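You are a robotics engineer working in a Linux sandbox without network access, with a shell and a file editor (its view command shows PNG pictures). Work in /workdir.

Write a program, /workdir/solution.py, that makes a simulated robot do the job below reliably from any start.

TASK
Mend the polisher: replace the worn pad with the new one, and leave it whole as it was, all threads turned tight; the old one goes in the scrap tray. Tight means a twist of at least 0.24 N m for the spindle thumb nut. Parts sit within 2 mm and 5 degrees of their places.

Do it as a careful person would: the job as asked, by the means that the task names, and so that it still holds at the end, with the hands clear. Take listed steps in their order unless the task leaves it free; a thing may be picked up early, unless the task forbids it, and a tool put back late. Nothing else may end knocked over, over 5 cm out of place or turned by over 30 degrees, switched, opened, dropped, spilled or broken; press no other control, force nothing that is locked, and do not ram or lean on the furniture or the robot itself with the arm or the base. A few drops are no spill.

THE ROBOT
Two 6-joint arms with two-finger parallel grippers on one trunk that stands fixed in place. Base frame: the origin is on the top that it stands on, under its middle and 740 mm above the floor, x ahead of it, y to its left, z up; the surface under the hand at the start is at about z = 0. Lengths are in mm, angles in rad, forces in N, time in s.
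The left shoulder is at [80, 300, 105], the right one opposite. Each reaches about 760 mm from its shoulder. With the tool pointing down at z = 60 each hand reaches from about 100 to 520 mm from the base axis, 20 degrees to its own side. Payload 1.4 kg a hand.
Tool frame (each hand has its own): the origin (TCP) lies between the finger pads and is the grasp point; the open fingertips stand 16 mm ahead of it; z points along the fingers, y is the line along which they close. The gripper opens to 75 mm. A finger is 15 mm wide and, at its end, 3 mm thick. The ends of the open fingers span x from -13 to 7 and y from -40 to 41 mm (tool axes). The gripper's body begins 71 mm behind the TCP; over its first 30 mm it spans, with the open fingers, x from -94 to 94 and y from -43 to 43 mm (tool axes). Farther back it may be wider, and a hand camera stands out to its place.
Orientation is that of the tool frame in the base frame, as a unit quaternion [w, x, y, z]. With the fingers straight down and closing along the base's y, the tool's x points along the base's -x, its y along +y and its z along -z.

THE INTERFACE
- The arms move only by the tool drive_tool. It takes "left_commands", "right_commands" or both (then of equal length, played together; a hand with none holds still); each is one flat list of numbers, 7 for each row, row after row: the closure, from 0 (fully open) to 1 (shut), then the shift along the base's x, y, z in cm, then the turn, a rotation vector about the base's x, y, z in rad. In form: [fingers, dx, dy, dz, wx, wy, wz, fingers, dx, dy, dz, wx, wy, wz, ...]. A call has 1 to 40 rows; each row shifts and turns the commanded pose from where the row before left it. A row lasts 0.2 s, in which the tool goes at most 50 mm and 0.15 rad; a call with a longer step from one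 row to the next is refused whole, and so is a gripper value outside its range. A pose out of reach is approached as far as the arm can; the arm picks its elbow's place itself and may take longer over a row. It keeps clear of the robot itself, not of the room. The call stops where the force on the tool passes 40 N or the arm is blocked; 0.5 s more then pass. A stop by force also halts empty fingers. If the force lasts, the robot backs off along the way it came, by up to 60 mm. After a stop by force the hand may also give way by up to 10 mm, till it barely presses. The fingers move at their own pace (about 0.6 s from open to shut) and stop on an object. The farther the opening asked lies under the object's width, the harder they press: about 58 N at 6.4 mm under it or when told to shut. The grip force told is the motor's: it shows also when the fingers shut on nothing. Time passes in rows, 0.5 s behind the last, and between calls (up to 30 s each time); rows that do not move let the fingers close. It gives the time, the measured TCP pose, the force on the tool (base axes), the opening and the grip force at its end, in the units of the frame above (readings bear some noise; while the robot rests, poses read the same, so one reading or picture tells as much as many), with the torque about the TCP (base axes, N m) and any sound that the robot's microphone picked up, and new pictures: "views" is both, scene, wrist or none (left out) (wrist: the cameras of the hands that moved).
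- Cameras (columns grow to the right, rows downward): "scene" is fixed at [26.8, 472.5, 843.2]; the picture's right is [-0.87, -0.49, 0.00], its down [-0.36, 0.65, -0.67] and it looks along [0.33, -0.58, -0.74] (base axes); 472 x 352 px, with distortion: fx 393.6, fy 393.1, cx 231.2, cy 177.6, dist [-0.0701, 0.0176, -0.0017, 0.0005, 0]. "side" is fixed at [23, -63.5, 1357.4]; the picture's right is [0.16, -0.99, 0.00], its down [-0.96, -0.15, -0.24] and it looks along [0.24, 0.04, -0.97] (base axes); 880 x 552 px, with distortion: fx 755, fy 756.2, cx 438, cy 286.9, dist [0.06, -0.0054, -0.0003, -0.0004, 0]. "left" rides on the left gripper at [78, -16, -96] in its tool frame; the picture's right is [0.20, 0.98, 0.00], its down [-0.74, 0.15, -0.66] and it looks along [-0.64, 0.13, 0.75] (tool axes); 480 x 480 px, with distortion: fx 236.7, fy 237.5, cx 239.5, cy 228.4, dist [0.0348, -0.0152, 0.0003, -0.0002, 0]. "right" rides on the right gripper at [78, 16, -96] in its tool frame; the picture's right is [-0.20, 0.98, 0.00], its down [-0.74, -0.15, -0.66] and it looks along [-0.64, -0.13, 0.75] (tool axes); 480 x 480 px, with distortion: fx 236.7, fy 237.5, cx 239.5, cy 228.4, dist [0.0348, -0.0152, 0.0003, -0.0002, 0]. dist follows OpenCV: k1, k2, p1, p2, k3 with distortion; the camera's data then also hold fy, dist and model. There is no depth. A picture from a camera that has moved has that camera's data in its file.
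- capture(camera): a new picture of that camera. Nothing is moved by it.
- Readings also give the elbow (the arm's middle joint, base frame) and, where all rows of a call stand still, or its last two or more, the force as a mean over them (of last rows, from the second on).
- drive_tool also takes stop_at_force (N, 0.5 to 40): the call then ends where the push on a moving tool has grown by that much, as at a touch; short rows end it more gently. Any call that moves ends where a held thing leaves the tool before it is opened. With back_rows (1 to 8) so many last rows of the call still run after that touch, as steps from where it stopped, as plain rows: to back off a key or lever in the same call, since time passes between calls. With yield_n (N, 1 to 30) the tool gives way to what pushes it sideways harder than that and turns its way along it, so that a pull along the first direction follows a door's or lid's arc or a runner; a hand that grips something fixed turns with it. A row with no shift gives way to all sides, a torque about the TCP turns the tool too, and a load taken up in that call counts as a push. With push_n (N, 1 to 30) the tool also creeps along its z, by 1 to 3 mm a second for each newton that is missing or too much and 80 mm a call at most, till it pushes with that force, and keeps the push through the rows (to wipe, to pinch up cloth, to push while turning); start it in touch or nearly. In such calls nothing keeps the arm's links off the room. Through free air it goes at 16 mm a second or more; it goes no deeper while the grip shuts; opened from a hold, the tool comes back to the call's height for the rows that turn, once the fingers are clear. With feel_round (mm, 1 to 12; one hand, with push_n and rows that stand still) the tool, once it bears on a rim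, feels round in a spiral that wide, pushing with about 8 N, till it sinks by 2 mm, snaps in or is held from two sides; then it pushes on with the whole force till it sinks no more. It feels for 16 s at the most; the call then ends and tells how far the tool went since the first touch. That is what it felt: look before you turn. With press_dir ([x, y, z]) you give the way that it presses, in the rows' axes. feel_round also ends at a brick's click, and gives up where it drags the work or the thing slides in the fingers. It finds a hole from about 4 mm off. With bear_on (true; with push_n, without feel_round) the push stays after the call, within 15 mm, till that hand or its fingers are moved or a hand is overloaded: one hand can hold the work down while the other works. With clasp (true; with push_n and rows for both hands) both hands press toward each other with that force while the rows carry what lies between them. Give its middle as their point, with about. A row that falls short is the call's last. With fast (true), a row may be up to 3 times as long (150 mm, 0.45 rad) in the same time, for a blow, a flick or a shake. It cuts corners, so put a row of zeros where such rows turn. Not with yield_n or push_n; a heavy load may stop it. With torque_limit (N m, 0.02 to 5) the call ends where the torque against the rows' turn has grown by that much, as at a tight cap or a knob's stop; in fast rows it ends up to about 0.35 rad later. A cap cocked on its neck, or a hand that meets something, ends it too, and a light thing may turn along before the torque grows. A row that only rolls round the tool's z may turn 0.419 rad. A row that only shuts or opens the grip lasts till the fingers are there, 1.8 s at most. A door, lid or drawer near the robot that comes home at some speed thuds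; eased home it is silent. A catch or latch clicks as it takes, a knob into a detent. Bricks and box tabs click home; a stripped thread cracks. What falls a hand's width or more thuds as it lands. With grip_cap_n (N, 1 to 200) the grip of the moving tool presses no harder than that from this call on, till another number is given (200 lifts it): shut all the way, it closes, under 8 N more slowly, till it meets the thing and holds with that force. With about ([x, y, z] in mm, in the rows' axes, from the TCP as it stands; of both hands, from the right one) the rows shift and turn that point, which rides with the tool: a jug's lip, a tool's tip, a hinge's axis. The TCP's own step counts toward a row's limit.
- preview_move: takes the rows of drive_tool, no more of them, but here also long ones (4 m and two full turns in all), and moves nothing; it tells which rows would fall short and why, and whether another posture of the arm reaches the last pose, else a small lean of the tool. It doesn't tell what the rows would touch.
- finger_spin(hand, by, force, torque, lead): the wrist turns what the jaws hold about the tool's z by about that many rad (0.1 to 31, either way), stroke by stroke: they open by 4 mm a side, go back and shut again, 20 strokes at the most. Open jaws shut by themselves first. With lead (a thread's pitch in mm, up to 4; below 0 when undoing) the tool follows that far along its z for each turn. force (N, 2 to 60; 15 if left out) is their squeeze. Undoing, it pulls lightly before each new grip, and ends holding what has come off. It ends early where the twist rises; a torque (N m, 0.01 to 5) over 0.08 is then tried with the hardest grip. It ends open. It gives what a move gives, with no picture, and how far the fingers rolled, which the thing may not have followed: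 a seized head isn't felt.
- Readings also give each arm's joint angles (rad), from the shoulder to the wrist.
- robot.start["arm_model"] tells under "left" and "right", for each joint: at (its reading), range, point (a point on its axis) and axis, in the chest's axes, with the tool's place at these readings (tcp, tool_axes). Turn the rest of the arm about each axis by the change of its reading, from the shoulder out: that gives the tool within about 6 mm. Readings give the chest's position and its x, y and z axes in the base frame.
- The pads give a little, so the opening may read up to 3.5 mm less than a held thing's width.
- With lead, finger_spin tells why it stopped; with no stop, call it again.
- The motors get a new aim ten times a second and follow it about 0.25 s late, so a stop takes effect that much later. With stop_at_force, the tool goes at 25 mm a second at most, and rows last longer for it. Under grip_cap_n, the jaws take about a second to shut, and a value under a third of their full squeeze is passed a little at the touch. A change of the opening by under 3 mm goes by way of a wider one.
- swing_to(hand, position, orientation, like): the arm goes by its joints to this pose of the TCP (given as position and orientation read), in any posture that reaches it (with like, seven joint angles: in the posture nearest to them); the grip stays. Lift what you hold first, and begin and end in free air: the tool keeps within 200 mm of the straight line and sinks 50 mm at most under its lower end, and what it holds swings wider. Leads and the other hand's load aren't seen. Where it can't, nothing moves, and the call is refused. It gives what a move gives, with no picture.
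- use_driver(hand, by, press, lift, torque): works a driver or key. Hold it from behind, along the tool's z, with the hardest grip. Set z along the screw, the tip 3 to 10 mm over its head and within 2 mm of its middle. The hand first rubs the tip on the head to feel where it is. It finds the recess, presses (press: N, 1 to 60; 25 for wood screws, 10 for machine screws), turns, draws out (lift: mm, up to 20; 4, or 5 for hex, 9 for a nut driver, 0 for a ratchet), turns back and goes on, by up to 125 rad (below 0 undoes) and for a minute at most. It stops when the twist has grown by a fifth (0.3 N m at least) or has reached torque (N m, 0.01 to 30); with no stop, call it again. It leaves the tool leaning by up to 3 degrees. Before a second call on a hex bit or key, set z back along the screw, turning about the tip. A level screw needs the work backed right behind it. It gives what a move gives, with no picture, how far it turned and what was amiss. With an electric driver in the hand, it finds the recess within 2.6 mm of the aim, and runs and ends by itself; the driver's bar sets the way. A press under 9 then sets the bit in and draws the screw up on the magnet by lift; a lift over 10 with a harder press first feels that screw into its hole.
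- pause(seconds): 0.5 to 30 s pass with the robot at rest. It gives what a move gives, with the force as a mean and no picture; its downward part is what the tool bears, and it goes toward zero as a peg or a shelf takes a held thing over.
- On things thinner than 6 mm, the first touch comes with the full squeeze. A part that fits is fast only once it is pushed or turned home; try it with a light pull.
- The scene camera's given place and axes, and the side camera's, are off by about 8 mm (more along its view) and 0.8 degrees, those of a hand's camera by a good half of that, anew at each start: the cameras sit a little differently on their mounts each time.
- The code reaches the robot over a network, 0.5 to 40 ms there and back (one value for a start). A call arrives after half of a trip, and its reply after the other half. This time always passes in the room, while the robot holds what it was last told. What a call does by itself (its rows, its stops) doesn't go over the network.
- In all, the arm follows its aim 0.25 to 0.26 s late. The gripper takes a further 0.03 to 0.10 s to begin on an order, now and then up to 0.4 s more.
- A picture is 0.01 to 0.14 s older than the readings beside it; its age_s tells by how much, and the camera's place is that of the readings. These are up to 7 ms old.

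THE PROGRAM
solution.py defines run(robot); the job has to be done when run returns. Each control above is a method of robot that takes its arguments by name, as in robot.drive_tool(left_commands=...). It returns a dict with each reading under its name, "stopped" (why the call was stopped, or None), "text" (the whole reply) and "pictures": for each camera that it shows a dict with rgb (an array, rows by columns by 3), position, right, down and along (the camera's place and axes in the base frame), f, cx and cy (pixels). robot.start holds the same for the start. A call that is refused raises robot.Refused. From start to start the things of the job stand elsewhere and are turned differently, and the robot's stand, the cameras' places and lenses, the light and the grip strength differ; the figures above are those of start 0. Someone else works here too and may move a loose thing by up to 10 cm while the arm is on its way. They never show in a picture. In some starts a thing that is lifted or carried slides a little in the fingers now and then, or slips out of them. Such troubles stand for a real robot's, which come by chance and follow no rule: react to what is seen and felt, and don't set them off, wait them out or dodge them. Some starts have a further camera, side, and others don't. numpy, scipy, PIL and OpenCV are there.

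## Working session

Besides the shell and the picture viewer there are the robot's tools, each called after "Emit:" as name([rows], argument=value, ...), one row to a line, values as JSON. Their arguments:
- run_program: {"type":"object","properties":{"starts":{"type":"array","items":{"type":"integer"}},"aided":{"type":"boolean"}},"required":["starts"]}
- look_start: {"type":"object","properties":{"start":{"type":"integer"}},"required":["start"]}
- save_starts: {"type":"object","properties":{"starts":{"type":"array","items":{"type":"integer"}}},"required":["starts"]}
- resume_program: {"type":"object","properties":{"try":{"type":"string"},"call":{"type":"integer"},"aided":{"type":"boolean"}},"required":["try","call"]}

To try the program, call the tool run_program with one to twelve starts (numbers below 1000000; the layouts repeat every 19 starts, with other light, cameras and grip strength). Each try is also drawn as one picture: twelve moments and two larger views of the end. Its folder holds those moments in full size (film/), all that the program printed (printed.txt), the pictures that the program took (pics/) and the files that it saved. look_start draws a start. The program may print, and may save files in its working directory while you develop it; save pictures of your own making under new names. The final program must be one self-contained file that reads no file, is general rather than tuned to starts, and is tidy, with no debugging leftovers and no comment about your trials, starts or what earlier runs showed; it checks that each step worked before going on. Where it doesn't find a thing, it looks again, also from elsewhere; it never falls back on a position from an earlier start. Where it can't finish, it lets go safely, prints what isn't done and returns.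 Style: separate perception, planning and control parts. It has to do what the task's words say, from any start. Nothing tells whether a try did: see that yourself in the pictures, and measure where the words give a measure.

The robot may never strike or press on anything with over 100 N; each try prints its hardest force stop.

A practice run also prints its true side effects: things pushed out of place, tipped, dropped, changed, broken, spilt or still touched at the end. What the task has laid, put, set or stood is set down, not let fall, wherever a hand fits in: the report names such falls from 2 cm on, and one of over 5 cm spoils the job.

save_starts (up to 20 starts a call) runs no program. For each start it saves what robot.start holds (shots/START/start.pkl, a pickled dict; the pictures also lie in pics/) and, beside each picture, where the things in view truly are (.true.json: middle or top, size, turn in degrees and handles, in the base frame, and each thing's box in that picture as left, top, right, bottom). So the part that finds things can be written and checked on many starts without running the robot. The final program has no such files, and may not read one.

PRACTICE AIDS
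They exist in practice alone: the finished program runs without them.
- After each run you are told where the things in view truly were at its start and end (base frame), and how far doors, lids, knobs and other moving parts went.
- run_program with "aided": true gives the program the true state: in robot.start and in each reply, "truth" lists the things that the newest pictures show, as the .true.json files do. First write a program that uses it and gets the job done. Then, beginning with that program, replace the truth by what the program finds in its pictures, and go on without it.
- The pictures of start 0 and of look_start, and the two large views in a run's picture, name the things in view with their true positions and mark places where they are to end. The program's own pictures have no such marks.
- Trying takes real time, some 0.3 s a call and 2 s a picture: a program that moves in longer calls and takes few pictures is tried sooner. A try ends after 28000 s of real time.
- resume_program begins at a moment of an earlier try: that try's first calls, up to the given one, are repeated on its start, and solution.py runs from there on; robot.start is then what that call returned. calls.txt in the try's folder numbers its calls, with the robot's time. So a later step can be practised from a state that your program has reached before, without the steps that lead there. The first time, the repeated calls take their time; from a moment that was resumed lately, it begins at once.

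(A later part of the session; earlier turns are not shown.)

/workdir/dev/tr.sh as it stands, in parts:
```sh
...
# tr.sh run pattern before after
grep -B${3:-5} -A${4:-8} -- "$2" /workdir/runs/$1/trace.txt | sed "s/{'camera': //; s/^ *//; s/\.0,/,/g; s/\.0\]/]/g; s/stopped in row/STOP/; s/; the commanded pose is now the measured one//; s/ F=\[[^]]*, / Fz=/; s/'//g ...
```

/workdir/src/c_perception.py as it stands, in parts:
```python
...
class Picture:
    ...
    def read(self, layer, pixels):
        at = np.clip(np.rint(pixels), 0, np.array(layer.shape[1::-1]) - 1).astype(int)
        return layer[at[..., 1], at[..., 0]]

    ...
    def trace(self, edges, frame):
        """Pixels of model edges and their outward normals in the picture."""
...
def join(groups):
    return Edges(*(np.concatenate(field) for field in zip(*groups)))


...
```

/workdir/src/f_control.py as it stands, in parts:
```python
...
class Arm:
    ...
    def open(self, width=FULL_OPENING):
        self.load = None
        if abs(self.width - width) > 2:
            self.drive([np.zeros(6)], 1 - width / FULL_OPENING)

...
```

Emit:
run_program(starts=[12,13,14,15,16,17,18,0,4,5,6,11], aided=true)

```text
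start 12: the program ran to its end; ended at 364 s after 198 calls; force stops 0; side effects: none; picture: runs/017_start12/film.png
truly, at the start (base frame, mm): spindle polisher middle [195.0, -29.0, 58.0], turned -72.0 degrees; new pad middle [321.0, -137.0, 21.0], turned -72.0 degrees; clamp flange middle [195.0, -29.0, 97.0], turned -72.0 degrees; spindle thumb nut middle [195.0, -29.0, 109.0], turned -72.0 degrees; worn pad middle [195.0, -29.0, 81.0], turned -72.0 degrees; scrap top [471.0, -35.0, 4.0], turned -8.0 degrees; red plug middle [380.0, -340.0, 7.0], turned 90.0 degrees; yellow plug middle [380.0, -405.0, 7.0], turned 90.0 degrees; blue plug middle [380.0, -470.0, 7.0], turned 90.0 degrees; pad board middle [321.0, -137.0, 4.0], turned -72.0 degrees; scrap tray middle [471.0, -35.0, 15.0], turned -8.0 degrees; polisher leaflet middle [644.0, -81.0, 303.0], turned -91.0 degrees; wiring chart middle [641.0, -570.0, 303.0], turned -90.0 degrees
truly, at the end (base frame, mm): spindle polisher middle [195.0, -29.0, 58.0], turned -72.0 degrees; new pad middle [195.0, -29.0, 81.0], turned -40.0 degrees; clamp flange middle [7.0, 159.0, 18.0], turned -33.0 degrees; spindle thumb nut middle [193.0, -181.0, 7.0], turned -116.0 degrees; worn pad middle [475.0, -23.0, 17.0], turned -137.0 degrees; scrap top [471.0, -35.0, 4.0], turned -7.0 degrees; red plug middle [380.0, -340.0, 7.0], turned 90.0 degrees; yellow plug middle [380.0, -405.0, 7.0], turned 90.0 degrees; pad board middle [321.0, -137.0, 4.0], turned -72.0 degrees; blue plug middle [380.0, -470.0, 7.0], turned 90.0 degrees; scrap tray middle [471.0, -35.0, 15.0], turned -7.0 degrees
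Trying again: the clamp flange slipped out of the fingers.
Trying again: the clamp flange slipped out of the fingers.
Giving up: the clamp flange is nowhere to be seen.
Not done: the clamp flange isn't on the spindle; the thumb nut isn't on the spindle; the nut hasn't been tightened.
cpu 99

start 13: the program ran to its end; ended at 601 s after 372 calls; force stops 0; side effects: none; picture: runs/017_start13/film.png
truly, at the start (base frame, mm): spindle polisher middle [319.0, 43.0, 58.0], turned -118.0 degrees; new pad middle [229.0, -77.0, 21.0], turned -118.0 degrees; clamp flange middle [319.0, 43.0, 97.0], turned -118.0 degrees; spindle thumb nut middle [319.0, 43.0, 109.0], turned -118.0 degrees; worn pad middle [319.0, 43.0, 81.0], turned -118.0 degrees; scrap top [365.0, 210.0, 4.0], turned -90.0 degrees; yellow plug middle [280.0, -305.0, 7.0], turned 90.0 degrees; red plug middle [280.0, -240.0, 7.0], turned 90.0 degrees; blue plug middle [280.0, -370.0, 7.0], turned 90.0 degrees; scrap tray middle [365.0, 210.0, 15.0], turned -90.0 degrees; pad board middle [229.0, -77.0, 4.0], turned -118.0 degrees; wiring chart middle [541.0, -470.0, 303.0], turned -90.0 degrees; polisher leaflet middle [549.0, 3.0, 303.0], turned -91.0 degrees
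truly, at the end (base frame, mm): spindle polisher middle [320.0, 43.0, 58.0], turned -118.0 degrees; new pad middle [320.0, 42.0, 80.0], turned -106.0 degrees; clamp flange middle [320.0, 43.0, 97.0], turned -94.0 degrees; spindle thumb nut middle [320.0, 43.0, 109.0], turned 156.0 degrees; worn pad middle [353.0, 203.0, 17.0], turned -7.0 degrees; scrap top [365.0, 210.0, 4.0], turned -90.0 degrees; yellow plug middle [280.0, -305.0, 7.0], turned 90.0 degrees; blue plug middle [280.0, -370.0, 7.0], turned 90.0 degrees; red plug middle [280.0, -240.0, 7.0], turned 90.0 degrees; scrap tray middle [365.0, 210.0, 15.0], turned -90.0 degrees; pad board middle [229.0, -77.0, 4.0], turned -118.0 degrees; wiring chart middle [541.0, -470.0, 303.0], turned -90.0 degrees
Trying again: the thumb nut slipped out of the fingers.
Trying again: the clamp flange slipped out of the fingers.
Trying again: the worn pad slipped out of the fingers.
Trying again: the clamp flange slipped out of the fingers.
Trying again: the clamp flange slipped out of the fingers.
The polisher is mended.
cpu 41

start 14: the program ran to its end; ended at 224 s after 114 calls; force stops 0; side effects: none; picture: runs/017_start14/film.png
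truly, at the start (base frame, mm): spindle polisher middle [177.0, -16.0, 58.0], turned -116.0 degrees; new pad middle [216.0, -189.0, 21.0], turned -98.0 degrees; clamp flange middle [177.0, -16.0, 97.0], turned -116.0 degrees; spindle thumb nut middle [177.0, -16.0, 109.0], turned -116.0 degrees; worn pad middle [177.0, -16.0, 81.0], turned -116.0 degrees; scrap top [315.0, 160.0, 4.0], turned -90.0 degrees; red plug middle [230.0, -290.0, 7.0], turned 90.0 degrees; pad board middle [216.0, -189.0, 4.0], turned -98.0 degrees; yellow plug middle [230.0, -355.0, 7.0], turned 90.0 degrees; scrap tray middle [315.0, 160.0, 15.0], turned -90.0 degrees; blue plug middle [230.0, -420.0, 7.0], turned 90.0 degrees; polisher leaflet middle [500.0, -44.0, 303.0], turned -90.0 degrees; wiring chart middle [491.0, -520.0, 303.0], turned -90.0 degrees
truly, at the end (base frame, mm): spindle polisher middle [177.0, -16.0, 58.0], turned -116.0 degrees; new pad middle [216.0, -189.0, 21.0], turned -98.0 degrees; clamp flange middle [177.0, -16.0, 98.0], turned -116.0 degrees; spindle thumb nut middle [542.0, -225.0, 7.0], turned 62.0 degrees; worn pad middle [177.0, -16.0, 81.0], turned -116.0 degrees; scrap top [315.0, 160.0, 4.0], turned -90.0 degrees; red plug middle [230.0, -290.0, 7.0], turned 90.0 degrees; yellow plug middle [230.0, -355.0, 7.0], turned 90.0 degrees; blue plug middle [230.0, -420.0, 7.0], turned 90.0 degrees; pad board middle [216.0, -189.0, 4.0], turned -98.0 degrees; scrap tray middle [315.0, 160.0, 15.0], turned -90.0 degrees; wiring chart middle [491.0, -520.0, 303.0], turned -90.0 degrees; polisher leaflet middle [500.0, -44.0, 303.0], turned -90.0 degrees
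Trying again: the thumb nut slipped out of the fingers.
Giving up: the thumb nut is nowhere to be seen.
Not done: the worn pad isn't in the scrap tray; the new pad isn't on the spindle; the thumb nut isn't on the spindle; the nut hasn't been tightened.
cpu 36

start 15: the program ran to its end; ended at 10141 s after 4964 calls; force stops 0; side effects: none; picture: runs/017_start15/film.png
truly, at the start (base frame, mm): spindle polisher middle [239.0, -37.0, 58.0], turned -88.0 degrees; new pad middle [219.0, -186.0, 21.0], turned -88.0 degrees; clamp flange middle [239.0, -37.0, 97.0], turned -88.0 degrees; spindle thumb nut middle [239.0, -37.0, 109.0], turned -88.0 degrees; worn pad middle [239.0, -37.0, 81.0], turned -88.0 degrees; scrap top [315.0, 110.0, 4.0], turned -90.0 degrees; pad board middle [219.0, -186.0, 4.0], turned -88.0 degrees; red plug middle [230.0, -340.0, 7.0], turned 90.0 degrees; yellow plug middle [230.0, -405.0, 7.0], turned 90.0 degrees; scrap tray middle [315.0, 110.0, 15.0], turned -90.0 degrees; blue plug middle [230.0, -470.0, 7.0], turned 90.0 degrees; polisher leaflet middle [495.0, -94.0, 303.0], turned -88.0 degrees; wiring chart middle [491.0, -570.0, 303.0], turned -90.0 degrees
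truly, at the end (base frame, mm): spindle polisher middle [238.0, -37.0, 58.0], turned -88.0 degrees; new pad middle [238.0, -36.0, 81.0], turned -125.0 degrees; clamp flange middle [238.0, -36.0, 98.0], turned -104.0 degrees; spindle thumb nut middle [238.0, -36.0, 109.0], turned 14.0 degrees; worn pad middle [299.0, 116.0, 17.0], turned -3.0 degrees; scrap top [315.0, 110.0, 4.0], turned -90.0 degrees; red plug middle [230.0, -340.0, 7.0], turned 90.0 degrees; yellow plug middle [230.0, -405.0, 7.0], turned 90.0 degrees; pad board middle [220.0, -186.0, 4.0], turned -88.0 degrees; blue plug middle [230.0, -470.0, 7.0], turned 90.0 degrees; scrap tray middle [315.0, 110.0, 15.0], turned -90.0 degrees; polisher leaflet middle [495.0, -94.0, 303.0], turned -88.0 degrees; wiring chart middle [491.0, -570.0, 303.0], turned -90.0 degrees
Trying again: the thumb nut slipped out of the fingers.
Trying again: the clamp flange slipped out of the fingers.
Trying again: the worn pad slipped out of the fingers.
Trying again: the new pad slipped out of the fingers.
Trying again: the fingers didn't close on the new pad.
Trying again: the fingers didn't close on the new pad.
Trying again: the fingers didn't close on the new pad.
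Trying again: the fingers didn't close on the new pad.
Trying again: the new pad doesn't go over the spindle.
Trying again: the clamp flange slipped out of the fingers.
Trying again: the clamp flange slipped out of the fingers.
Trying again: the nut doesn't get tight.
Trying again: the nut doesn't get tight.
Trying again: the nut doesn't get tight.
Trying again: the nut doesn't get tight.
Trying again: the nut doesn't get tight.
Trying again: the nut doesn't get tight.
Trying again: the nut doesn't get tight.
Trying again: the nut doesn't get tight.
Trying again: the nut doesn't get tight.
Trying again: the nut doesn't get tight.
Trying again: the nut doesn't get tight.
Trying again: the nut doesn't get tight.
Trying again: the nut doesn't get tight.
Trying again: the nut doesn't get tight.
Trying again: the nut doesn't get tight.
Trying again: the nut doesn't get tight.
Trying again: the nut doesn't get tight.
Trying again: the nut doesn't get tight.
Trying again: the nut doesn't get tight.
Trying again: the nut doesn't get tight.
Trying again: the nut doesn't get tight.
Trying again: the nut doesn't get tight.
Trying again: the nut doesn't get tight.
Trying again: the nut doesn't get tight.
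Trying again: the nut doesn't get tight.
Trying again: the nut doesn't get tight.
Trying again: the nut doesn't get tight.
Trying again: the nut doesn't get tight.
Trying again: the nut doesn't get tight.
Trying again: the nut doesn't get tight.
Trying again: the nut doesn't get tight.
Trying again: the nut doesn't get tight.
Trying again: the nut doesn't get tight.
Trying again: the nut doesn't get tight.
Giving up: too many steps went wrong.
Not done: the nut hasn't been tightened.
cpu 386

start 16: the program ran to its end; ended at 298 s after 157 calls; force stops 0; side effects: none; picture: runs/017_start16/film.png
truly, at the start (base frame, mm): spindle polisher middle [399.0, -16.0, 58.0], turned -115.0 degrees; new pad middle [314.0, -140.0, 21.0], turned -115.0 degrees; clamp flange middle [399.0, -16.0, 97.0], turned -115.0 degrees; spindle thumb nut middle [399.0, -16.0, 109.0], turned -115.0 degrees; worn pad middle [399.0, -16.0, 81.0], turned -115.0 degrees; scrap top [415.0, 160.0, 4.0], turned -90.0 degrees; red plug middle [330.0, -290.0, 7.0], turned 90.0 degrees; yellow plug middle [330.0, -355.0, 7.0], turned 90.0 degrees; scrap tray middle [415.0, 160.0, 15.0], turned -90.0 degrees; blue plug middle [330.0, -420.0, 7.0], turned 90.0 degrees; pad board middle [314.0, -140.0, 4.0], turned -115.0 degrees; wiring chart middle [594.0, -522.0, 303.0], turned -91.0 degrees; polisher leaflet middle [598.0, -63.0, 303.0], turned -90.0 degrees
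truly, at the end (base frame, mm): spindle polisher middle [399.0, -16.0, 58.0], turned -115.0 degrees; new pad middle [314.0, -140.0, 21.0], turned -115.0 degrees; clamp flange middle [399.0, -16.0, 98.0], turned -80.0 degrees; spindle thumb nut middle [360.0, 0.0, 67.0], turned -120.0 degrees; worn pad middle [399.0, -16.0, 81.0], turned -111.0 degrees; scrap top [415.0, 160.0, 4.0], turned -90.0 degrees; red plug middle [330.0, -290.0, 7.0], turned 90.0 degrees; yellow plug middle [330.0, -355.0, 7.0], turned 90.0 degrees; blue plug middle [330.0, -420.0, 7.0], turned 90.0 degrees; pad board middle [314.0, -140.0, 4.0], turned -115.0 degrees; scrap tray middle [415.0, 160.0, 15.0], turned -90.0 degrees; wiring chart middle [594.0, -522.0, 303.0], turned -91.0 degrees; polisher leaflet middle [598.0, -63.0, 303.0], turned -90.0 degrees
Trying again: the thumb nut slipped out of the fingers.
Giving up: no hand can get at the thumb nut.
Not done: the worn pad isn't in the scrap tray; the new pad isn't on the spindle; the thumb nut isn't on the spindle; the nut hasn't been tightened.
cpu 87

start 17: the program ran to its end; ended at 10832 s after 4981 calls; force stops 0; side effects: none; picture: runs/017_start17/film.png
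truly, at the start (base frame, mm): spindle polisher middle [254.0, 3.0, 58.0], turned -113.0 degrees; new pad middle [245.0, -184.0, 21.0], turned -111.0 degrees; clamp flange middle [254.0, 3.0, 97.0], turned -113.0 degrees; spindle thumb nut middle [254.0, 3.0, 109.0], turned -113.0 degrees; worn pad middle [254.0, 3.0, 81.0], turned -113.0 degrees; scrap top [415.0, 160.0, 4.0], turned -90.0 degrees; red plug middle [330.0, -290.0, 7.0], turned 90.0 degrees; yellow plug middle [330.0, -355.0, 7.0], turned 90.0 degrees; scrap tray middle [415.0, 160.0, 15.0], turned -90.0 degrees; blue plug middle [330.0, -420.0, 7.0], turned 90.0 degrees; pad board middle [245.0, -184.0, 4.0], turned -111.0 degrees; wiring chart middle [591.0, -520.0, 303.0], turned -90.0 degrees; polisher leaflet middle [598.0, -59.0, 303.0], turned -91.0 degrees
truly, at the end (base frame, mm): spindle polisher middle [254.0, 4.0, 58.0], turned -113.0 degrees; new pad middle [255.0, 4.0, 81.0], turned 159.0 degrees; clamp flange middle [255.0, 4.0, 98.0], turned -21.0 degrees; spindle thumb nut middle [255.0, 4.0, 109.0], turned -146.0 degrees; worn pad middle [393.0, 156.0, 17.0], turned -56.0 degrees; scrap top [415.0, 160.0, 4.0], turned -90.0 degrees; yellow plug middle [330.0, -355.0, 7.0], turned 90.0 degrees; red plug middle [330.0, -290.0, 7.0], turned 90.0 degrees; blue plug middle [330.0, -420.0, 7.0], turned 90.0 degrees; pad board middle [245.0, -184.0, 4.0], turned -111.0 degrees; scrap tray middle [415.0, 160.0, 15.0], turned -90.0 degrees; wiring chart middle [591.0, -520.0, 303.0], turned -90.0 degrees; polisher leaflet middle [598.0, -59.0, 303.0], turned -91.0 degrees
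Trying again: the thumb nut slipped out of the fingers.
Trying again: the clamp flange slipped out of the fingers.
Trying again: the new pad slipped out of the fingers.
Trying again: the clamp flange slipped out of the fingers.
Trying again: the clamp flange slipped out of the fingers.
Trying again: the nut doesn't get tight.
Trying again: the nut doesn't get tight.
Trying again: the nut doesn't get tight.
Trying again: the nut doesn't get tight.
Trying again: the nut doesn't get tight.
Trying again: the nut doesn't get tight.
Trying again: the nut doesn't get tight.
Trying again: the nut doesn't get tight.
Trying again: the nut doesn't get tight.
Trying again: the nut doesn't get tight.
Trying again: the nut doesn't get tight.
Trying again: the nut doesn't get tight.
Trying again: the nut doesn't get tight.
Trying again: the nut doesn't get tight.
Trying again: the nut doesn't get tight.
Trying again: the nut doesn't get tight.
Trying again: the nut doesn't get tight.
Trying again: the nut doesn't get tight.
Trying again: the nut doesn't get tight.
Trying again: the nut doesn't get tight.
Trying again: the nut doesn't get tight.
Trying again: the nut doesn't get tight.
Trying again: the nut doesn't get tight.
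Trying again: the nut doesn't get tight.
Trying again: the nut doesn't get tight.
Trying again: the nut doesn't get tight.
Trying again: the nut doesn't get tight.
Trying again: the nut doesn't get tight.
Trying again: the nut doesn't get tight.
Trying again: the nut doesn't get tight.
Trying again: the nut doesn't get tight.
Trying again: the nut doesn't get tight.
Trying again: the nut doesn't get tight.
Trying again: the nut doesn't get tight.
Trying again: the nut doesn't get tight.
Trying again: the nut doesn't get tight.
Trying again: the nut doesn't get tight.
Trying again: the nut doesn't get tight.
Trying again: the nut doesn't get tight.
Trying again: the nut doesn't get tight.
Trying again: the nut doesn't get tight.
Trying again: the nut doesn't get tight.
Trying again: the nut doesn't get tight.
Trying again: the nut doesn't get tight.
Trying again: the nut doesn't get tight.
Trying again: the nut doesn't get tight.
Giving up: too many steps went wrong.
Not done: the nut hasn't been tightened.
cpu 281

start 18: the program ran to its end; ended at 11670 s after 5875 calls; force stops 0; side effects: none; picture: runs/017_start18/film.png
truly, at the start (base frame, mm): spindle polisher middle [150.0, 2.0, 58.0], turned -92.0 degrees; new pad middle [236.0, -170.0, 21.0], turned -81.0 degrees; clamp flange middle [150.0, 2.0, 97.0], turned -92.0 degrees; spindle thumb nut middle [150.0, 2.0, 109.0], turned -92.0 degrees; worn pad middle [150.0, 2.0, 81.0], turned -92.0 degrees; scrap top [328.0, 14.0, 4.0], turned -165.0 degrees; red plug middle [230.0, -290.0, 7.0], turned 90.0 degrees; pad board middle [236.0, -170.0, 4.0], turned -81.0 degrees; yellow plug middle [230.0, -355.0, 7.0], turned 90.0 degrees; blue plug middle [230.0, -420.0, 7.0], turned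 90.0 degrees; polisher leaflet middle [492.0, -72.0, 303.0], turned -91.0 degrees; scrap tray middle [328.0, 14.0, 15.0], turned -165.0 degrees; wiring chart middle [491.0, -520.0, 303.0], turned -90.0 degrees
truly, at the end (base frame, mm): spindle polisher middle [151.0, 3.0, 58.0], turned -92.0 degrees; new pad middle [151.0, 2.0, 81.0], turned 13.0 degrees; clamp flange middle [151.0, 2.0, 98.0], turned 86.0 degrees; spindle thumb nut middle [151.0, 3.0, 109.0], turned -76.0 degrees; worn pad middle [322.0, 19.0, 17.0], turned -175.0 degrees; scrap top [328.0, 14.0, 4.0], turned -166.0 degrees; red plug middle [230.0, -290.0, 7.0], turned 90.0 degrees; yellow plug middle [230.0, -355.0, 7.0], turned 90.0 degrees; blue plug middle [230.0, -420.0, 7.0], turned 90.0 degrees; pad board middle [236.0, -170.0, 4.0], turned -81.0 degrees; wiring chart middle [491.0, -520.0, 303.0], turned -90.0 degrees; scrap tray middle [328.0, 14.0, 15.0], turned -166.0 degrees; polisher leaflet middle [492.0, -72.0, 303.0], turned -91.0 degrees
Trying again: the thumb nut slipped out of the fingers.
Trying again: the clamp flange slipped out of the fingers.
Trying again: the worn pad slipped out of the fingers.
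Trying again: the new pad slipped out of the fingers.
Trying again: the clamp flange slipped out of the fingers.
Trying again: the clamp flange slipped out of the fingers.
Trying again: the clamp flange slipped out of the fingers.
Trying again: the nut doesn't get tight.
Trying again: the nut doesn't get tight.
Trying again: the nut doesn't get tight.
Trying again: the nut doesn't get tight.
Trying again: the nut doesn't get tight.
Trying again: the nut doesn't get tight.
Trying again: the nut doesn't get tight.
Trying again: the nut doesn't get tight.
Trying again: the nut doesn't get tight.
Trying again: the nut doesn't get tight.
Trying again: the nut doesn't get tight.
Trying again: the nut doesn't get tight.
Trying again: the nut doesn't get tight.
Trying again: the nut doesn't get tight.
Trying again: the nut doesn't get tight.
Trying again: the nut doesn't get tight.
Trying again: the nut doesn't get tight.
Trying again: the nut doesn't get tight.
Trying again: the nut doesn't get tight.
Trying again: the nut doesn't get tight.
Trying again: the nut doesn't get tight.
Trying again: the nut doesn't get tight.
Trying again: the nut doesn't get tight.
Trying again: the nut doesn't get tight.
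Trying again: the nut doesn't get tight.
Trying again: the nut doesn't get tight.
Trying again: the nut doesn't get tight.
Trying again: the nut doesn't get tight.
Trying again: the nut doesn't get tight.
Trying again: the nut doesn't get tight.
Trying again: the nut doesn't get tight.
Trying again: the nut doesn't get tight.
Trying again: the nut doesn't get tight.
Trying again: the nut doesn't get tight.
Trying again: the nut doesn't get tight.
Trying again: the nut doesn't get tight.
Trying again: the nut doesn't get tight.
Trying again: the nut doesn't get tight.
Trying again: the nut doesn't get tight.
Trying again: the nut doesn't get tight.
Trying again: the nut doesn't get tight.
Giving up: too many steps went wrong.
Not done: the nut hasn't been tightened.
cpu 216

start 0: the program ran to its end; ended at 645 s after 374 calls; force stops 0; side effects: none; picture: runs/017_start0/film.png
truly, at the start (base frame, mm): spindle polisher middle [217.0, 41.0, 58.0], turned -70.0 degrees; new pad middle [335.0, -90.0, 21.0], turned -70.0 degrees; clamp flange middle [217.0, 41.0, 97.0], turned -70.0 degrees; spindle thumb nut middle [217.0, 41.0, 109.0], turned -70.0 degrees; worn pad middle [217.0, 41.0, 81.0], turned -70.0 degrees; scrap top [475.0, 79.0, 4.0], turned 65.0 degrees; yellow plug middle [380.0, -305.0, 7.0], turned 90.0 degrees; red plug middle [380.0, -240.0, 7.0], turned 90.0 degrees; blue plug middle [380.0, -370.0, 7.0], turned 90.0 degrees; pad board middle [335.0, -90.0, 4.0], turned -70.0 degrees; scrap tray middle [475.0, 79.0, 15.0], turned 65.0 degrees; wiring chart middle [641.0, -470.0, 303.0], turned -90.0 degrees; polisher leaflet middle [641.0, 33.0, 303.0], turned -90.0 degrees
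truly, at the end (base frame, mm): spindle polisher middle [217.0, 41.0, 58.0], turned -70.0 degrees; new pad middle [217.0, 40.0, 80.0], turned -42.0 degrees; clamp flange middle [217.0, 41.0, 97.0], turned -71.0 degrees; spindle thumb nut middle [217.0, 41.0, 109.0], turned 50.0 degrees; worn pad middle [469.0, 81.0, 17.0], turned -35.0 degrees; scrap top [476.0, 79.0, 4.0], turned 65.0 degrees; yellow plug middle [380.0, -305.0, 7.0], turned 90.0 degrees; blue plug middle [380.0, -370.0, 7.0], turned 90.0 degrees; red plug middle [380.0, -240.0, 7.0], turned 90.0 degrees; pad board middle [335.0, -90.0, 4.0], turned -70.0 degrees; scrap tray middle [476.0, 79.0, 15.0], turned 65.0 degrees; wiring chart middle [641.0, -470.0, 303.0], turned -90.0 degrees
Trying again: the clamp flange slipped out of the fingers.
Trying again: the worn pad slipped out of the fingers.
Trying again: the clamp flange slipped out of the fingers.
Trying again: the clamp flange slipped out of the fingers.
Trying again: the thumb nut slipped out of the fingers.
The polisher is mended.
cpu 59

start 4: the program ran to its end; ended at 317 s after 188 calls; force stops 0; side effects: sp worn was dropped, not set down; picture: runs/017_start4/film.png
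truly, at the start (base frame, mm): spindle polisher middle [323.0, -98.0, 58.0], turned -84.0 degrees; new pad middle [216.0, -240.0, 21.0], turned -94.0 degrees; clamp flange middle [323.0, -98.0, 97.0], turned -84.0 degrees; spindle thumb nut middle [323.0, -98.0, 109.0], turned -84.0 degrees; worn pad middle [323.0, -98.0, 81.0], turned -84.0 degrees; scrap top [315.0, 110.0, 4.0], turned -90.0 degrees; yellow plug middle [230.0, -405.0, 7.0], turned 90.0 degrees; red plug middle [230.0, -340.0, 7.0], turned 90.0 degrees; blue plug middle [230.0, -470.0, 7.0], turned 90.0 degrees; pad board middle [216.0, -240.0, 4.0], turned -94.0 degrees; scrap tray middle [315.0, 110.0, 15.0], turned -90.0 degrees; wiring chart middle [491.0, -570.0, 303.0], turned -90.0 degrees; polisher leaflet middle [491.0, -78.0, 303.0], turned -91.0 degrees
truly, at the end (base frame, mm): spindle polisher middle [323.0, -98.0, 58.0], turned -84.0 degrees; new pad middle [216.0, -240.0, 21.0], turned -94.0 degrees; clamp flange middle [184.0, 18.0, 5.0], turned -42.0 degrees; spindle thumb nut middle [202.0, -94.0, 7.0], turned 28.0 degrees; worn pad middle [349.0, 25.0, 13.0], turned -32.0 degrees; scrap top [315.0, 111.0, 4.0], turned -90.0 degrees; red plug middle [230.0, -340.0, 7.0], turned 90.0 degrees; yellow plug middle [230.0, -405.0, 7.0], turned 90.0 degrees; pad board middle [216.0, -240.0, 4.0], turned -94.0 degrees; blue plug middle [230.0, -470.0, 7.0], turned 90.0 degrees; scrap tray middle [315.0, 111.0, 15.0], turned -90.0 degrees; polisher leaflet middle [491.0, -78.0, 303.0], turned -91.0 degrees; wiring chart middle [491.0, -570.0, 303.0], turned -90.0 degrees
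Trying again: the thumb nut slipped out of the fingers.
Trying again: the clamp flange slipped out of the fingers.
Trying again: the clamp flange slipped out of the fingers.
Trying again: the worn pad slipped out of the fingers.
Giving up: no hand can get at the worn pad.
Not done: the worn pad isn't in the scrap tray; the new pad isn't on the spindle; the clamp flange isn't on the spindle; the thumb nut isn't on the spindle; the nut hasn't been tightened.
cpu 21

start 5: the program ran to its end; ended at 718 s after 401 calls; force stops 0; side effects: none; picture: runs/017_start5/film.png
truly, at the start (base frame, mm): spindle polisher middle [284.0, -20.0, 58.0], turned -105.0 degrees; new pad middle [320.0, -208.0, 21.0], turned -93.0 degrees; clamp flange middle [284.0, -20.0, 97.0], turned -105.0 degrees; spindle thumb nut middle [284.0, -20.0, 109.0], turned -105.0 degrees; worn pad middle [284.0, -20.0, 81.0], turned -105.0 degrees; scrap top [415.0, 160.0, 4.0], turned -90.0 degrees; red plug middle [330.0, -290.0, 7.0], turned 90.0 degrees; yellow plug middle [330.0, -355.0, 7.0], turned 90.0 degrees; pad board middle [320.0, -208.0, 4.0], turned -93.0 degrees; scrap tray middle [415.0, 160.0, 15.0], turned -90.0 degrees; blue plug middle [330.0, -420.0, 7.0], turned 90.0 degrees; wiring chart middle [591.0, -520.0, 303.0], turned -90.0 degrees; polisher leaflet middle [596.0, -71.0, 303.0], turned -88.0 degrees
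truly, at the end (base frame, mm): spindle polisher middle [284.0, -20.0, 58.0], turned -105.0 degrees; new pad middle [283.0, -20.0, 80.0], turned -50.0 degrees; clamp flange middle [284.0, -20.0, 97.0], turned 72.0 degrees; spindle thumb nut middle [284.0, -20.0, 109.0], turned 174.0 degrees; worn pad middle [407.0, 158.0, 17.0], turned 126.0 degrees; scrap top [415.0, 160.0, 4.0], turned -90.0 degrees; red plug middle [330.0, -290.0, 7.0], turned 90.0 degrees; yellow plug middle [330.0, -355.0, 7.0], turned 90.0 degrees; blue plug middle [330.0, -420.0, 7.0], turned 90.0 degrees; pad board middle [320.0, -208.0, 4.0], turned -93.0 degrees; scrap tray middle [415.0, 160.0, 15.0], turned -90.0 degrees; wiring chart middle [591.0, -520.0, 303.0], turned -90.0 degrees; polisher leaflet middle [596.0, -71.0, 303.0], turned -88.0 degrees
Trying again: the thumb nut slipped out of the fingers.
Trying again: the clamp flange slipped out of the fingers.
Trying again: the worn pad slipped out of the fingers.
Trying again: the clamp flange slipped out of the fingers.
Trying again: the clamp flange slipped out of the fingers.
The polisher is mended.
cpu 106

start 6: the program ran to its end; ended at 750 s after 384 calls; force stops 1, the hardest at 40 N; side effects: none; picture: runs/017_start6/film.png
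truly, at the start (base frame, mm): spindle polisher middle [255.0, -23.0, 58.0], turned -94.0 degrees; new pad middle [219.0, -169.0, 21.0], turned -94.0 degrees; clamp flange middle [255.0, -23.0, 97.0], turned -94.0 degrees; spindle thumb nut middle [255.0, -23.0, 109.0], turned -94.0 degrees; worn pad middle [255.0, -23.0, 81.0], turned -94.0 degrees; scrap top [365.0, 160.0, 4.0], turned -90.0 degrees; red plug middle [280.0, -290.0, 7.0], turned 90.0 degrees; yellow plug middle [280.0, -355.0, 7.0], turned 90.0 degrees; blue plug middle [280.0, -420.0, 7.0], turned 90.0 degrees; scrap tray middle [365.0, 160.0, 15.0], turned -90.0 degrees; pad board middle [219.0, -169.0, 4.0], turned -94.0 degrees; wiring chart middle [541.0, -520.0, 303.0], turned -90.0 degrees; polisher leaflet middle [545.0, -71.0, 303.0], turned -92.0 degrees
truly, at the end (base frame, mm): spindle polisher middle [243.0, 4.0, 58.0], turned -89.0 degrees; new pad middle [243.0, 4.0, 81.0], turned -8.0 degrees; clamp flange middle [236.0, 107.0, 5.0], turned -128.0 degrees; spindle thumb nut middle [119.0, -62.0, 7.0], turned 90.0 degrees; worn pad middle [349.0, 164.0, 17.0], turned -38.0 degrees; scrap top [365.0, 160.0, 4.0], turned -90.0 degrees; red plug middle [280.0, -290.0, 7.0], turned 90.0 degrees; yellow plug middle [280.0, -355.0, 7.0], turned 90.0 degrees; blue plug middle [280.0, -420.0, 7.0], turned 90.0 degrees; pad board middle [219.0, -169.0, 4.0], turned -94.0 degrees; scrap tray middle [365.0, 160.0, 15.0], turned -90.0 degrees; wiring chart middle [541.0, -520.0, 303.0], turned -90.0 degrees; polisher leaflet middle [545.0, -71.0, 303.0], turned -92.0 degrees
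Trying again: the thumb nut slipped out of the fingers.
Trying again: the clamp flange slipped out of the fingers.
Trying again: the new pad slipped out of the fingers.
Trying again: the new pad sticks on the spindle.
Trying again: something is in the way of the right hand.
Trying again: something is in the way of the right hand.
Trying again: something is in the way of the right hand.
Trying again: something is in the way of the right hand.
Trying again: something is in the way of the right hand.
Trying again: something is in the way of the right hand.
Trying again: something is in the way of the right hand.
Trying again: something is in the way of the right hand.
Trying again: the new pad doesn't come to rest on a flat place.
Trying again: something is in the way of the right hand.
Trying again: something is in the way of the right hand.
Trying again: the new pad doesn't come to rest on a flat place.
Trying again: the right arm was stopped (stopped in row 1 (right hand): the force on the tool passed its limit at 40 N (the readings are from after the stop); the commanded pose is now the measured one).
Trying again: the polisher isn't seen where it was.
Giving up: no hand can get at the clamp flange.
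Not done: the clamp flange isn't on the spindle; the thumb nut isn't on the spindle; the nut hasn't been tightened.
cpu 160

start 11: the program ran to its end; ended at 576 s after 350 calls; force stops 0; side effects: none; picture: runs/017_start11/film.png
truly, at the start (base frame, mm): spindle polisher middle [182.0, 105.0, 58.0], turned -79.0 degrees; new pad middle [185.0, -45.0, 21.0], turned -79.0 degrees; clamp flange middle [182.0, 105.0, 97.0], turned -79.0 degrees; spindle thumb nut middle [182.0, 105.0, 109.0], turned -79.0 degrees; worn pad middle [182.0, 105.0, 81.0], turned -79.0 degrees; scrap top [265.0, 260.0, 4.0], turned -90.0 degrees; scrap tray middle [265.0, 260.0, 15.0], turned -90.0 degrees; wiring chart middle [441.0, -420.0, 303.0], turned -90.0 degrees; blue plug middle [180.0, -320.0, 7.0], turned 90.0 degrees; yellow plug middle [180.0, -255.0, 7.0], turned 90.0 degrees; red plug middle [180.0, -190.0, 7.0], turned 90.0 degrees; polisher leaflet middle [447.0, 59.0, 303.0], turned -90.0 degrees
truly, at the end (base frame, mm): spindle polisher middle [182.0, 105.0, 58.0], turned -79.0 degrees; new pad middle [182.0, 105.0, 81.0], turned -100.0 degrees; clamp flange middle [182.0, 105.0, 98.0], turned 173.0 degrees; spindle thumb nut middle [325.0, 158.0, 7.0], turned -46.0 degrees; worn pad middle [262.0, 263.0, 17.0], turned 62.0 degrees; scrap top [266.0, 264.0, 4.0], turned -89.0 degrees; blue plug middle [180.0, -320.0, 7.0], turned 90.0 degrees; yellow plug middle [180.0, -255.0, 7.0], turned 90.0 degrees; scrap tray middle [266.0, 264.0, 15.0], turned -89.0 degrees; red plug middle [180.0, -190.0, 7.0], turned 90.0 degrees; wiring chart middle [441.0, -420.0, 303.0], turned -90.0 degrees; pad board middle [185.0, -45.0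, 4.0], turned -79.0 degrees; polisher leaflet middle [447.0, 59.0, 303.0], turned -90.0 degrees
Trying again: the thumb nut slipped out of the fingers.
Trying again: the clamp flange slipped out of the fingers.
Trying again: the worn pad slipped out of the fingers.
Trying again: the new pad slipped out of the fingers.
Trying again: the fingers didn't close on the clamp flange.
Trying again: the clamp flange slipped out of the fingers.
Trying again: the clamp flange slipped out of the fingers.
Giving up: no hand can get at the thumb nut.
Not done: the thumb nut isn't on the spindle; the nut hasn't been tightened.
cpu 100
```

```bash
cd /workdir; for s in 15 17 18; do echo "--- $s"; grep DROP runs/017_start$s/trace.txt | cut -c1-120; grep -c "" runs/017_start$s/trace.txt; grep '^   tighten' runs/017_start$s/trace.txt | sed 's/.*-> //' | head -24 | tr -d '\n'; echo; done
```

```text
--- 15
DROP thumb nut row 2/16 #94 at [196. -96.  58.] local [ 57.5 -45.   58. ] d 73 tilt 180
DROP clamp flange row 2/6 #110 at [218.  24.  56.] local [-61.7 -18.9  56. ] d 65 tilt 0
DROP worn pad row 1/9 #125 at [269.  17.  64.] local [-52.9  31.9  64. ] d 62 tilt 180
DROP new pad row 5/6 #158 at [ 278. -188.   18.] local [152.3  33.7  18. ] d 156 tilt 16
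DROP clamp flange row 4/7 #452 at [222.  14.  56.] local [-51.6 -15.2  56. ] d 54 tilt 180
DROP clamp flange row 5/7 #467 at [218.   1.  58.] local [-38.7 -19.7  58. ] d 43 tilt 171
7293

--- 17
DROP thumb nut row 2/14 #84 at [158.  32.   7.] local [ 10.8 -99.7   7. ] d 100 tilt 180
DROP clamp flange row 3/5 #99 at [279. 125.   5.] local [-122.1  -24.7    5. ] d 125 tilt 0
DROP new pad row 3/6 #130 at [267. -55.  64.] local [48.3 34.6 64. ] d 59 tilt 0
DROP clamp flange row 9/13 #169 at [281.  51.  69.] local [-54.7   6.1  69. ] d 55 tilt 90
DROP clamp flange row 3/5 #230 at [278.  40.  58.] local [-43.4   7.6  58. ] d 44 tilt 10
7146

--- 18
DROP thumb nut row 2/10 #103 at [129. 108.   7.] local [-105.2  -24.7    7. ] d 108 tilt 180
DROP clamp flange row 3/7 #118 at [192.  63.  56.] local [-62.4  39.8  56. ] d 74 tilt 0
DROP worn pad row 2/6 #133 at [211.  -2.  64.] local [ 1.9 61.1 64. ] d 61 tilt 0
DROP new pad row 12/17 #168 at [159. -44.  67.] local [45.7 10.6 67. ] d 47 tilt 8
DROP clamp flange row 1/7 #235 at [253. 160.   5.] local [-161.5   97.4    5. ] d 189 tilt 0
DROP clamp flange row 4/7 #256 at [195.  41.  56.] local [-40.5  43.6  56. ] d 60 tilt 0
8408
```

```bash
cd /workdir; f(){ sed "s/{'camera': //; s/^ *//; s/\.0,/,/g; s/\.0\]/]/g; s/stopped in row/STOP/; s/; the commanded pose is now the measured one//; s/ F=\[[^]]*, / Fz=/; s/'//g"; }; sed -n '/== screw_on/,$p' runs/017_start17/trace.txt | f | grep "nut 1" | head -60 | awk '{print $1,$(NF-5),$(NF-4),$(NF-3),$(NF-2),$NF}' | cut -c1-70 | paste - - | head -30
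```

```text
#299 148.7] Fz=-0.4] Mz=-0.05 W=52.3 109.0/164.0	#303 123.5] Fz=2.5] Mz=0.03 W=30.4 109.0/-66.0
#305 122.6] Fz=-0.1] Mz=-0.06 W=52.3 109.0/-68.0	#308 122.9] Fz=3.5] Mz=0.05 W=30.8 109.0/61.0
#310 122.5] Fz=2.2] Mz=-0.04 W=52.6 109.0/61.0	#314 121.4] Fz=3.6] Mz=0.1 W=30.8 109.0/-169.0
#316 122] Fz=0.5] Mz=-0.04 W=51.9 109.0/-169.0	#320 122] Fz=4.4] Mz=0.06 W=30.4 109.0/-38.0
#322 123.2] Fz=0.4] Mz=-0.04 W=52.6 109.0/-38.0	#326 121.2] Fz=0.1] Mz=0.13 W=30.8 110.0/91.0
#328 123.9] Fz=2.4] Mz=-0.06 W=52.6 109.0/91.0	#331 124] Fz=4.2] Mz=0.1 W=30.8 109.0/-139.0
#333 123.3] Fz=0.6] Mz=-0.04 W=51.9 109.0/-139.0	#337 121.6] Fz=-0.6] Mz=0.06 W=30.4 109.0/-8.0
#339 123.6] Fz=-0.9] Mz=-0.08 W=52.6 109.0/-9.0	#343 120.7] Fz=3.5] Mz=0.08 W=30.8 109.0/120.0
#345 123] Fz=1.2] Mz=-0.07 W=52.6 109.0/120.0	#349 121.4] Fz=1.5] Mz=0.09 W=31.2 109.0/-108.0
#351 122.5] Fz=2.3] Mz=-0.05 W=52.3 109.0/-108.0	#355 120.9] Fz=1.5] Mz=0.01 W=30.4 109.0/22.0
#357 123.5] Fz=-2.9] Mz=-0.04 W=52.6 109.0/22.0	#360 123.3] Fz=2.6] Mz=0.03 W=30.8 109.0/152.0
#362 123.2] Fz=-1.4] Mz=-0.03 W=52.6 109.0/152.0	#366 122.3] Fz=3.7] Mz=0.07 W=31.2 109.0/-78.0
#368 122.4] Fz=0.5] Mz=-0.03 W=52.3 109.0/-78.0	#371 122.4] Fz=0.6] Mz=0.06 W=30.4 109.0/53.0
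#373 122.3] Fz=1.5] Mz=-0.05 W=52.6 109.0/53.0	#377 121.6] Fz=1] Mz=0.05 W=30.8 109.0/-178.0
#379 123.1] Fz=0.7] Mz=-0.11 W=52.6 109.0/-178.0	#383 121.8] Fz=0.1] Mz=0.01 W=30.8 109.0/-47.0
#385 122.4] Fz=-1.3] Mz=0.04 W=51.9 109.0/-47.0	#389 122.3] Fz=1.2] Mz=0.02 W=30.4 109.0/84.0
#391 123.5] Fz=-0.8] Mz=-0.03 W=52.6 109.0/84.0	#395 121.5] Fz=1.5] Mz=0.04 W=30.8 110.0/-147.0
#397 122.4] Fz=0.4] Mz=-0.01 W=53.0 109.0/-147.0	#401 122.5] Fz=0.1] Mz=0.06 W=30.8 109.0/-16.0
#403 122.4] Fz=1.9] Mz=-0.03 W=53.0 109.0/-16.0	#405 147] Fz=2.8] Mz=-0.01 W=53.0 109.0/-16.0
#409 122.8] Fz=3] Mz=0.1 W=30.8 109.0/126.0	#411 123.1] Fz=-1.4] Mz=-0.09 W=52.6 109.0/126.0
#415 121.9] Fz=3.6] Mz=0.05 W=30.4 109.0/-91.0	#417 121.8] Fz=-2.7] Mz=-0.06 W=52.3 109.0/-92.0
#420 122.7] Fz=2.1] Mz=0.05 W=30.8 109.0/48.0	#422 122.4] Fz=-1.3] Mz=-0.1 W=53.0 109.0/48.0
#426 120.7] Fz=2.3] Mz=0.05 W=30.8 109.0/-170.0	#428 122.4] Fz=-2.4] Mz=-0.09 W=53.0 109.0/-170.0
#432 120.7] Fz=1] Mz=0.01 W=30.4 109.0/-28.0	#434 122.5] Fz=2.1] Mz=-0.07 W=52.3 109.0/-26.0
#437 123.1] Fz=1.7] Mz=0.05 W=30.4 109.0/117.0	#439 121.8] Fz=1.9] Mz=-0.03 W=52.3 109.0/117.0
#443 120.5] Fz=-0.3] Mz=0.08 W=30.8 109.0/-101.0	#445 123.6] Fz=1.4] Mz=-0.05 W=53.0 109.0/-101.0
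#449 121.3] Fz=0.2] Mz=0.04 W=30.8 109.0/41.0	#451 123] Fz=-1.2] Mz=-0.1 W=51.9 109.0/41.0
#454 122.1] Fz=3] Mz=0.07 W=30.4 109.0/-178.0	#456 122.9] Fz=-0.1] Mz=-0.03 W=52.3 109.0/-178.0
#460 121.2] Fz=-0.1] Mz=0.04 W=30.4 109.0/-36.0	#462 123.2] Fz=0] Mz=-0.02 W=52.6 109.0/-36.0
#465 123] Fz=3.3] Mz=0.09 W=30.8 109.0/109.0	#467 122.8] Fz=-2.3] Mz=-0.06 W=53.0 109.0/109.0
```

```bash
cd /workdir; f(){ sed "s/{'camera': //; s/^ *//; s/\.0,/,/g; s/\.0\]/]/g; s/stopped in row/STOP/; s/; the commanded pose is now the measured one//; s/'//g"; }; grep DROP runs/017_start6/trace.txt | cut -c1-110; n=$(grep -n 'sticks' runs/017_start6/trace.txt | sed -n 1p | cut -d: -f1); sed -n "$((n-17)),$((n+16))p" runs/017_start6/trace.txt | f | cut -c1-170; for s in 0 4 5 11 12 13 14 16; do echo "-- $s"; grep DROP runs/017_start$s/trace.txt | cut -d' ' -f2,3,6- | sed 's/local.*\] //' | tr '\n' ';' | cut -c1-420; echo; done
```

```text
DROP thumb nut row 1/22 #81 at [255. -23. 116.] local [  0.   0. 116.] d 0 tilt 0
DROP clamp flange row 3/6 #110 at [244.  69.   5.] local [-91.  -17.4   5. ] d 93 tilt 0
DROP new pad row 4/6 #144 at [251. -56.  74.] local [33.2 -1.7 74. ] d 33 tilt 31
#199 t=354.4 r n=6 c=1.00 d=[ 1.8  2.9 -2.3] w=-0.00 p=[247.6, -17.1, 144.8] F=[-4.5, -5.6, 10.3] Mz=-0.06 W=50.8 
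settle [257.  -27.8 142.8] -> None miss [ 1.5  3.6 -2.   0.2 -0.4 -0.1]
#200 capture right} [(w pad, [254, -26, 130], 29), (lange, [244, 69, 5], 0), (b nut, [108, -73, 7], 0), (n pad, [349, 164, 17], 0)]
observe  right  -> True share 1.00 moved [-0.  -0.3  0.5 -0.  -0.  -0. ] pol [256.1 -30.5]
check_load  -> None moved [-0.5 -0.2  1.3 -0.1 -0.   0. ] foot-axis [ -1.2  -3.6 121.2]
#201 t=356.4 r n=6 c=1.00 d=[ 1.   3.5 -1.2] w=-0.00 p=[246.7, -16.6, 144.4] F=[-0.2, -1.1, 15] Mz=-0.03 W=50.8 
#202 t=358.2 r n=6 c=1.00 d=[ 1.9  3.  -0.8] w=0.00 p=[246.6, -16.8, 144.2] F=[-2.6, -3.2, 12.9] Mz=0.01 W=50.8 
#203 t=359.9 r n=6 c=1.00 d=[ 2.   3.1 -0.5] w=-0.00 p=[246.5, -16.7, 143.9] F=[-2.8, -5.3, 11.9] Mz=0.0 W=50.8 
settle [256.4 -28.3 144. ] -> None miss [ 2.1  3.  -0.4  1.  -0.5 -0. ]
#204 t=361.8 r n=4 c=1.00 d=[  0.    0.  -12.4] w=-0.00 p=[245.6, -17.4, 134.8] F=[-2, -3.1, 15.8] Mz=0.01 W=50.5 
press_down 12.43 -> 3.19 low 111.2
#205 t=364.3 r n=10 c=1.00 d=[  0.    0.  -47.2] w=-0.00 p=[244.1, -18.7, 127.3] F=[-3.8, -4.6, 36.5] Mz=0.0 W=50.5 
press_down 47.19 -> 42.35 low 103.1
#206 t=366.6 r n=9 c=1.00 d=[-0.  -0.  40.3] w=-0.00 p=[245.6, -17.5, 134.2] F=[-4.3, -6.3, 16.5] Mz=-0.02 W=50.5 
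press_down -40.35 -> 9.06 low 110.2
#207 t=367.8 r n=3 c=1.00 d=[ 0.  0. -6.] w=-0.00 p=[245.7, -17.4, 133.9] F=[-2.3, -2.8, 21.8] Mz=0.05 W=50.5 
press_down 6 -> 14.74 low 109.8
!! put_on_spindle Mishap(the new pad sticks on the spindle)
== recover 
#208 t=368.9 r n=3 c=1.00 d=[-0.  -0.  31.9] w=0.00 p=[246, -17.1, 135.7] F=[-3.6, -6.2, 5.5] Mz=-0.02 W=50.5 
#209 t=370.3 r n=2 c=1.00 d=[-0. -0. 15.] w=0.00 p=[246.2, -16.3, 136.3] F=[-4.9, -7.9, -5.1] Mz=0.05 W=50.5 
#210 t=372.1 r n=6 c=1.00 d=[-141.   102.9   14.9] w=0.47 p=[121.7, 110.5, 154.6] F=[-0.5, 1, -0.2] Mz=0.02 W=50.5  nut 7.0/82.0
== set_down right new pad [120.  75.   0.] 1.41
#211 capture right} [(w pad, [133, 105, 134], 36), (lange, [236, 107, 5], 0), (b nut, [108, -73, 7], 0), (n pad, [349, 164, 17], 0)]
observe  right  -> False share 0.00 moved [0. 0. 0. 0. 0. 0.] pol [256.1 -30.5]
check_load  -> None moved [ 0.1 -0.  -2.  -0.2 -0.6  0. ] foot-axis [-119.3  131.5  131.2]
#212 t=375.6 r n=10 c=1.00 d=[ -16.4  -23.1 -124.5] w=-0.01 p=[103.7, 92.2, 40.3] F=[0.8, 5.6, 7.4] Mz=0.02 W=50.5 
!! settle Blocked(something is in the way of the right hand)
== recover 
#213 t=377.2 r n=5 c=1.00 d=[ -0.   -0.2 119. ] w=0.00 p=[104.2, 89.8, 148.2] F=[-0.9, -4, -2.7] Mz=0.01 W=50.5 
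#214 t=379.9 r n=6 c=1.00 d=[  5.3 -75.6   1.8] w=-0.63 p=[108.4, 15.1, 149.4] F=[0.4, 2.9, 0.8] Mz=0.01 W=50.5  nut 7.0/82.0
== set_down right new pad [120.   0.   0.] 0.77
#215 capture right} [(w pad, [117, 6, 131], 28), (lange, [236, 107, 5], 0), (b nut, [108, -73, 7], 0), (n pad, [349, 164, 17], 0)]
observe  right  -> False share 0.09 moved [0. 0. 0. 0. 0. 0.] pol [256.1 -30.5]
-- 0
clamp flange #100 at [211. 159.   5.] d 118 tilt 0;worn pad #115 at [267.  35.  66.] d 50 tilt 7;clamp flange #188 at [217. 107.  56.] d 66 tilt 0;clamp flange #204 at [211.  97.  56.] d 56 tilt 0;thumb nut #257 at [224. -66.   7.] d 107 tilt 0;

-- 4
thumb nut #132 at [202. -94.   7.] d 121 tilt 0;clamp flange #148 at [323. -98.  98.] d 0 tilt 0;clamp flange #166 at [184.  18.   5.] d 181 tilt 180;worn pad #182 at [349.  25.  13.] d 126 tilt 0;

-- 5
thumb nut #94 at [162.  28.   7.] d 131 tilt 0;clamp flange #111 at [ 230. -131.    5.] d 123 tilt 0;worn pad #127 at [362.  51.  26.] d 105 tilt 90;clamp flange #235 at [297. -75.  56.] d 57 tilt 0;clamp flange #250 at [ 251. -102.    5.] d 88 tilt 0;

-- 11
thumb nut #108 at [325. 158.   7.] d 153 tilt 180;clamp flange #129 at [78. 84.  5.] d 106 tilt 0;worn pad #145 at [211. 135.  71.] d 42 tilt 23;new pad #225 at [192.  14.  20.] d 92 tilt 5;clamp flange #298 at [128. 101.  56.] d 54 tilt 0;clamp flange #314 at [130. 105.  56.] d 52 tilt 0;

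-- 12
clamp flange #100 at [144.  95.   5.] d 134 tilt 0;clamp flange #165 at [ 96. 102.  18.] d 164 tilt 90;

-- 13
thumb nut #115 at [211. 109.   7.] d 127 tilt 0;clamp flange #130 at [257.  33.  56.] d 63 tilt 0;worn pad #145 at [342.  97.  64.] d 59 tilt 0;clamp flange #208 at [265.  60.  56.] d 57 tilt 180;clamp flange #223 at [264.  69.  56.] d 61 tilt 180;

-- 14
thumb nut #84 at [ 542. -225.    7.] d 421 tilt 0;

-- 16
thumb nut #124 at [360.   0.  67.] d 42 tilt 90;
```

```bash
cd /workdir; python - <<'E'
import glob,re,numpy as np
for d in sorted(glob.glob('runs/01[2-4]_start*')):
    try: T=open(d+'/trace.txt').read().split('\n')
    except: continue
    part=None
    for l in T:
        if l.startswith(('== set_down','== put_on')): part=' '.join(l.split()[3:5])
        if 'check_load' in l and 'moved' in l:
            v=np.array(l.split('moved [')[1].split(']')[0].split(),float)
            if abs(v[2])>2.2 or abs(v[0])>3.5 or abs(v[3:]).max()>4: print(d[5:],part,v)
E
```

```text
012_start13 thumb nut [-4.   1.4  0.4 -0.1  0.9  0. ]
012_start2 thumb nut [-4.5  0.  -0.7  0.2  0.3 -0.1]
012_start3 clamp flange [-0.1  0.7  3.3  0.3 -0.2  0. ]
012_start4 thumb nut [-5.5 -0.1  0.6 -0.4  1.2  0.2]
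012_start4 thumb nut [-1.7 -0.3  3.4 -0.3  0.6  0.1]
012_start6 thumb nut [-3.6  0.1 -1.1  0.1  0.3  0. ]
013_start23 thumb nut [-3.6 -0.5  0.2 -0.2  0.9  0.1]
013_start23 thumb nut [-2.1 -0.6  3.3 -0.1  0.5  0. ]
013_start35 thumb nut [-3.7 -1.  -2.   0.  -0.4 -0. ]
014_start108 thumb nut [-3.6  1.4 -0.8  0.1  0.6 -0. ]
014_start111 thumb nut [-7.9  0.3  0.5  0.3 -0.6 -0.2]
```

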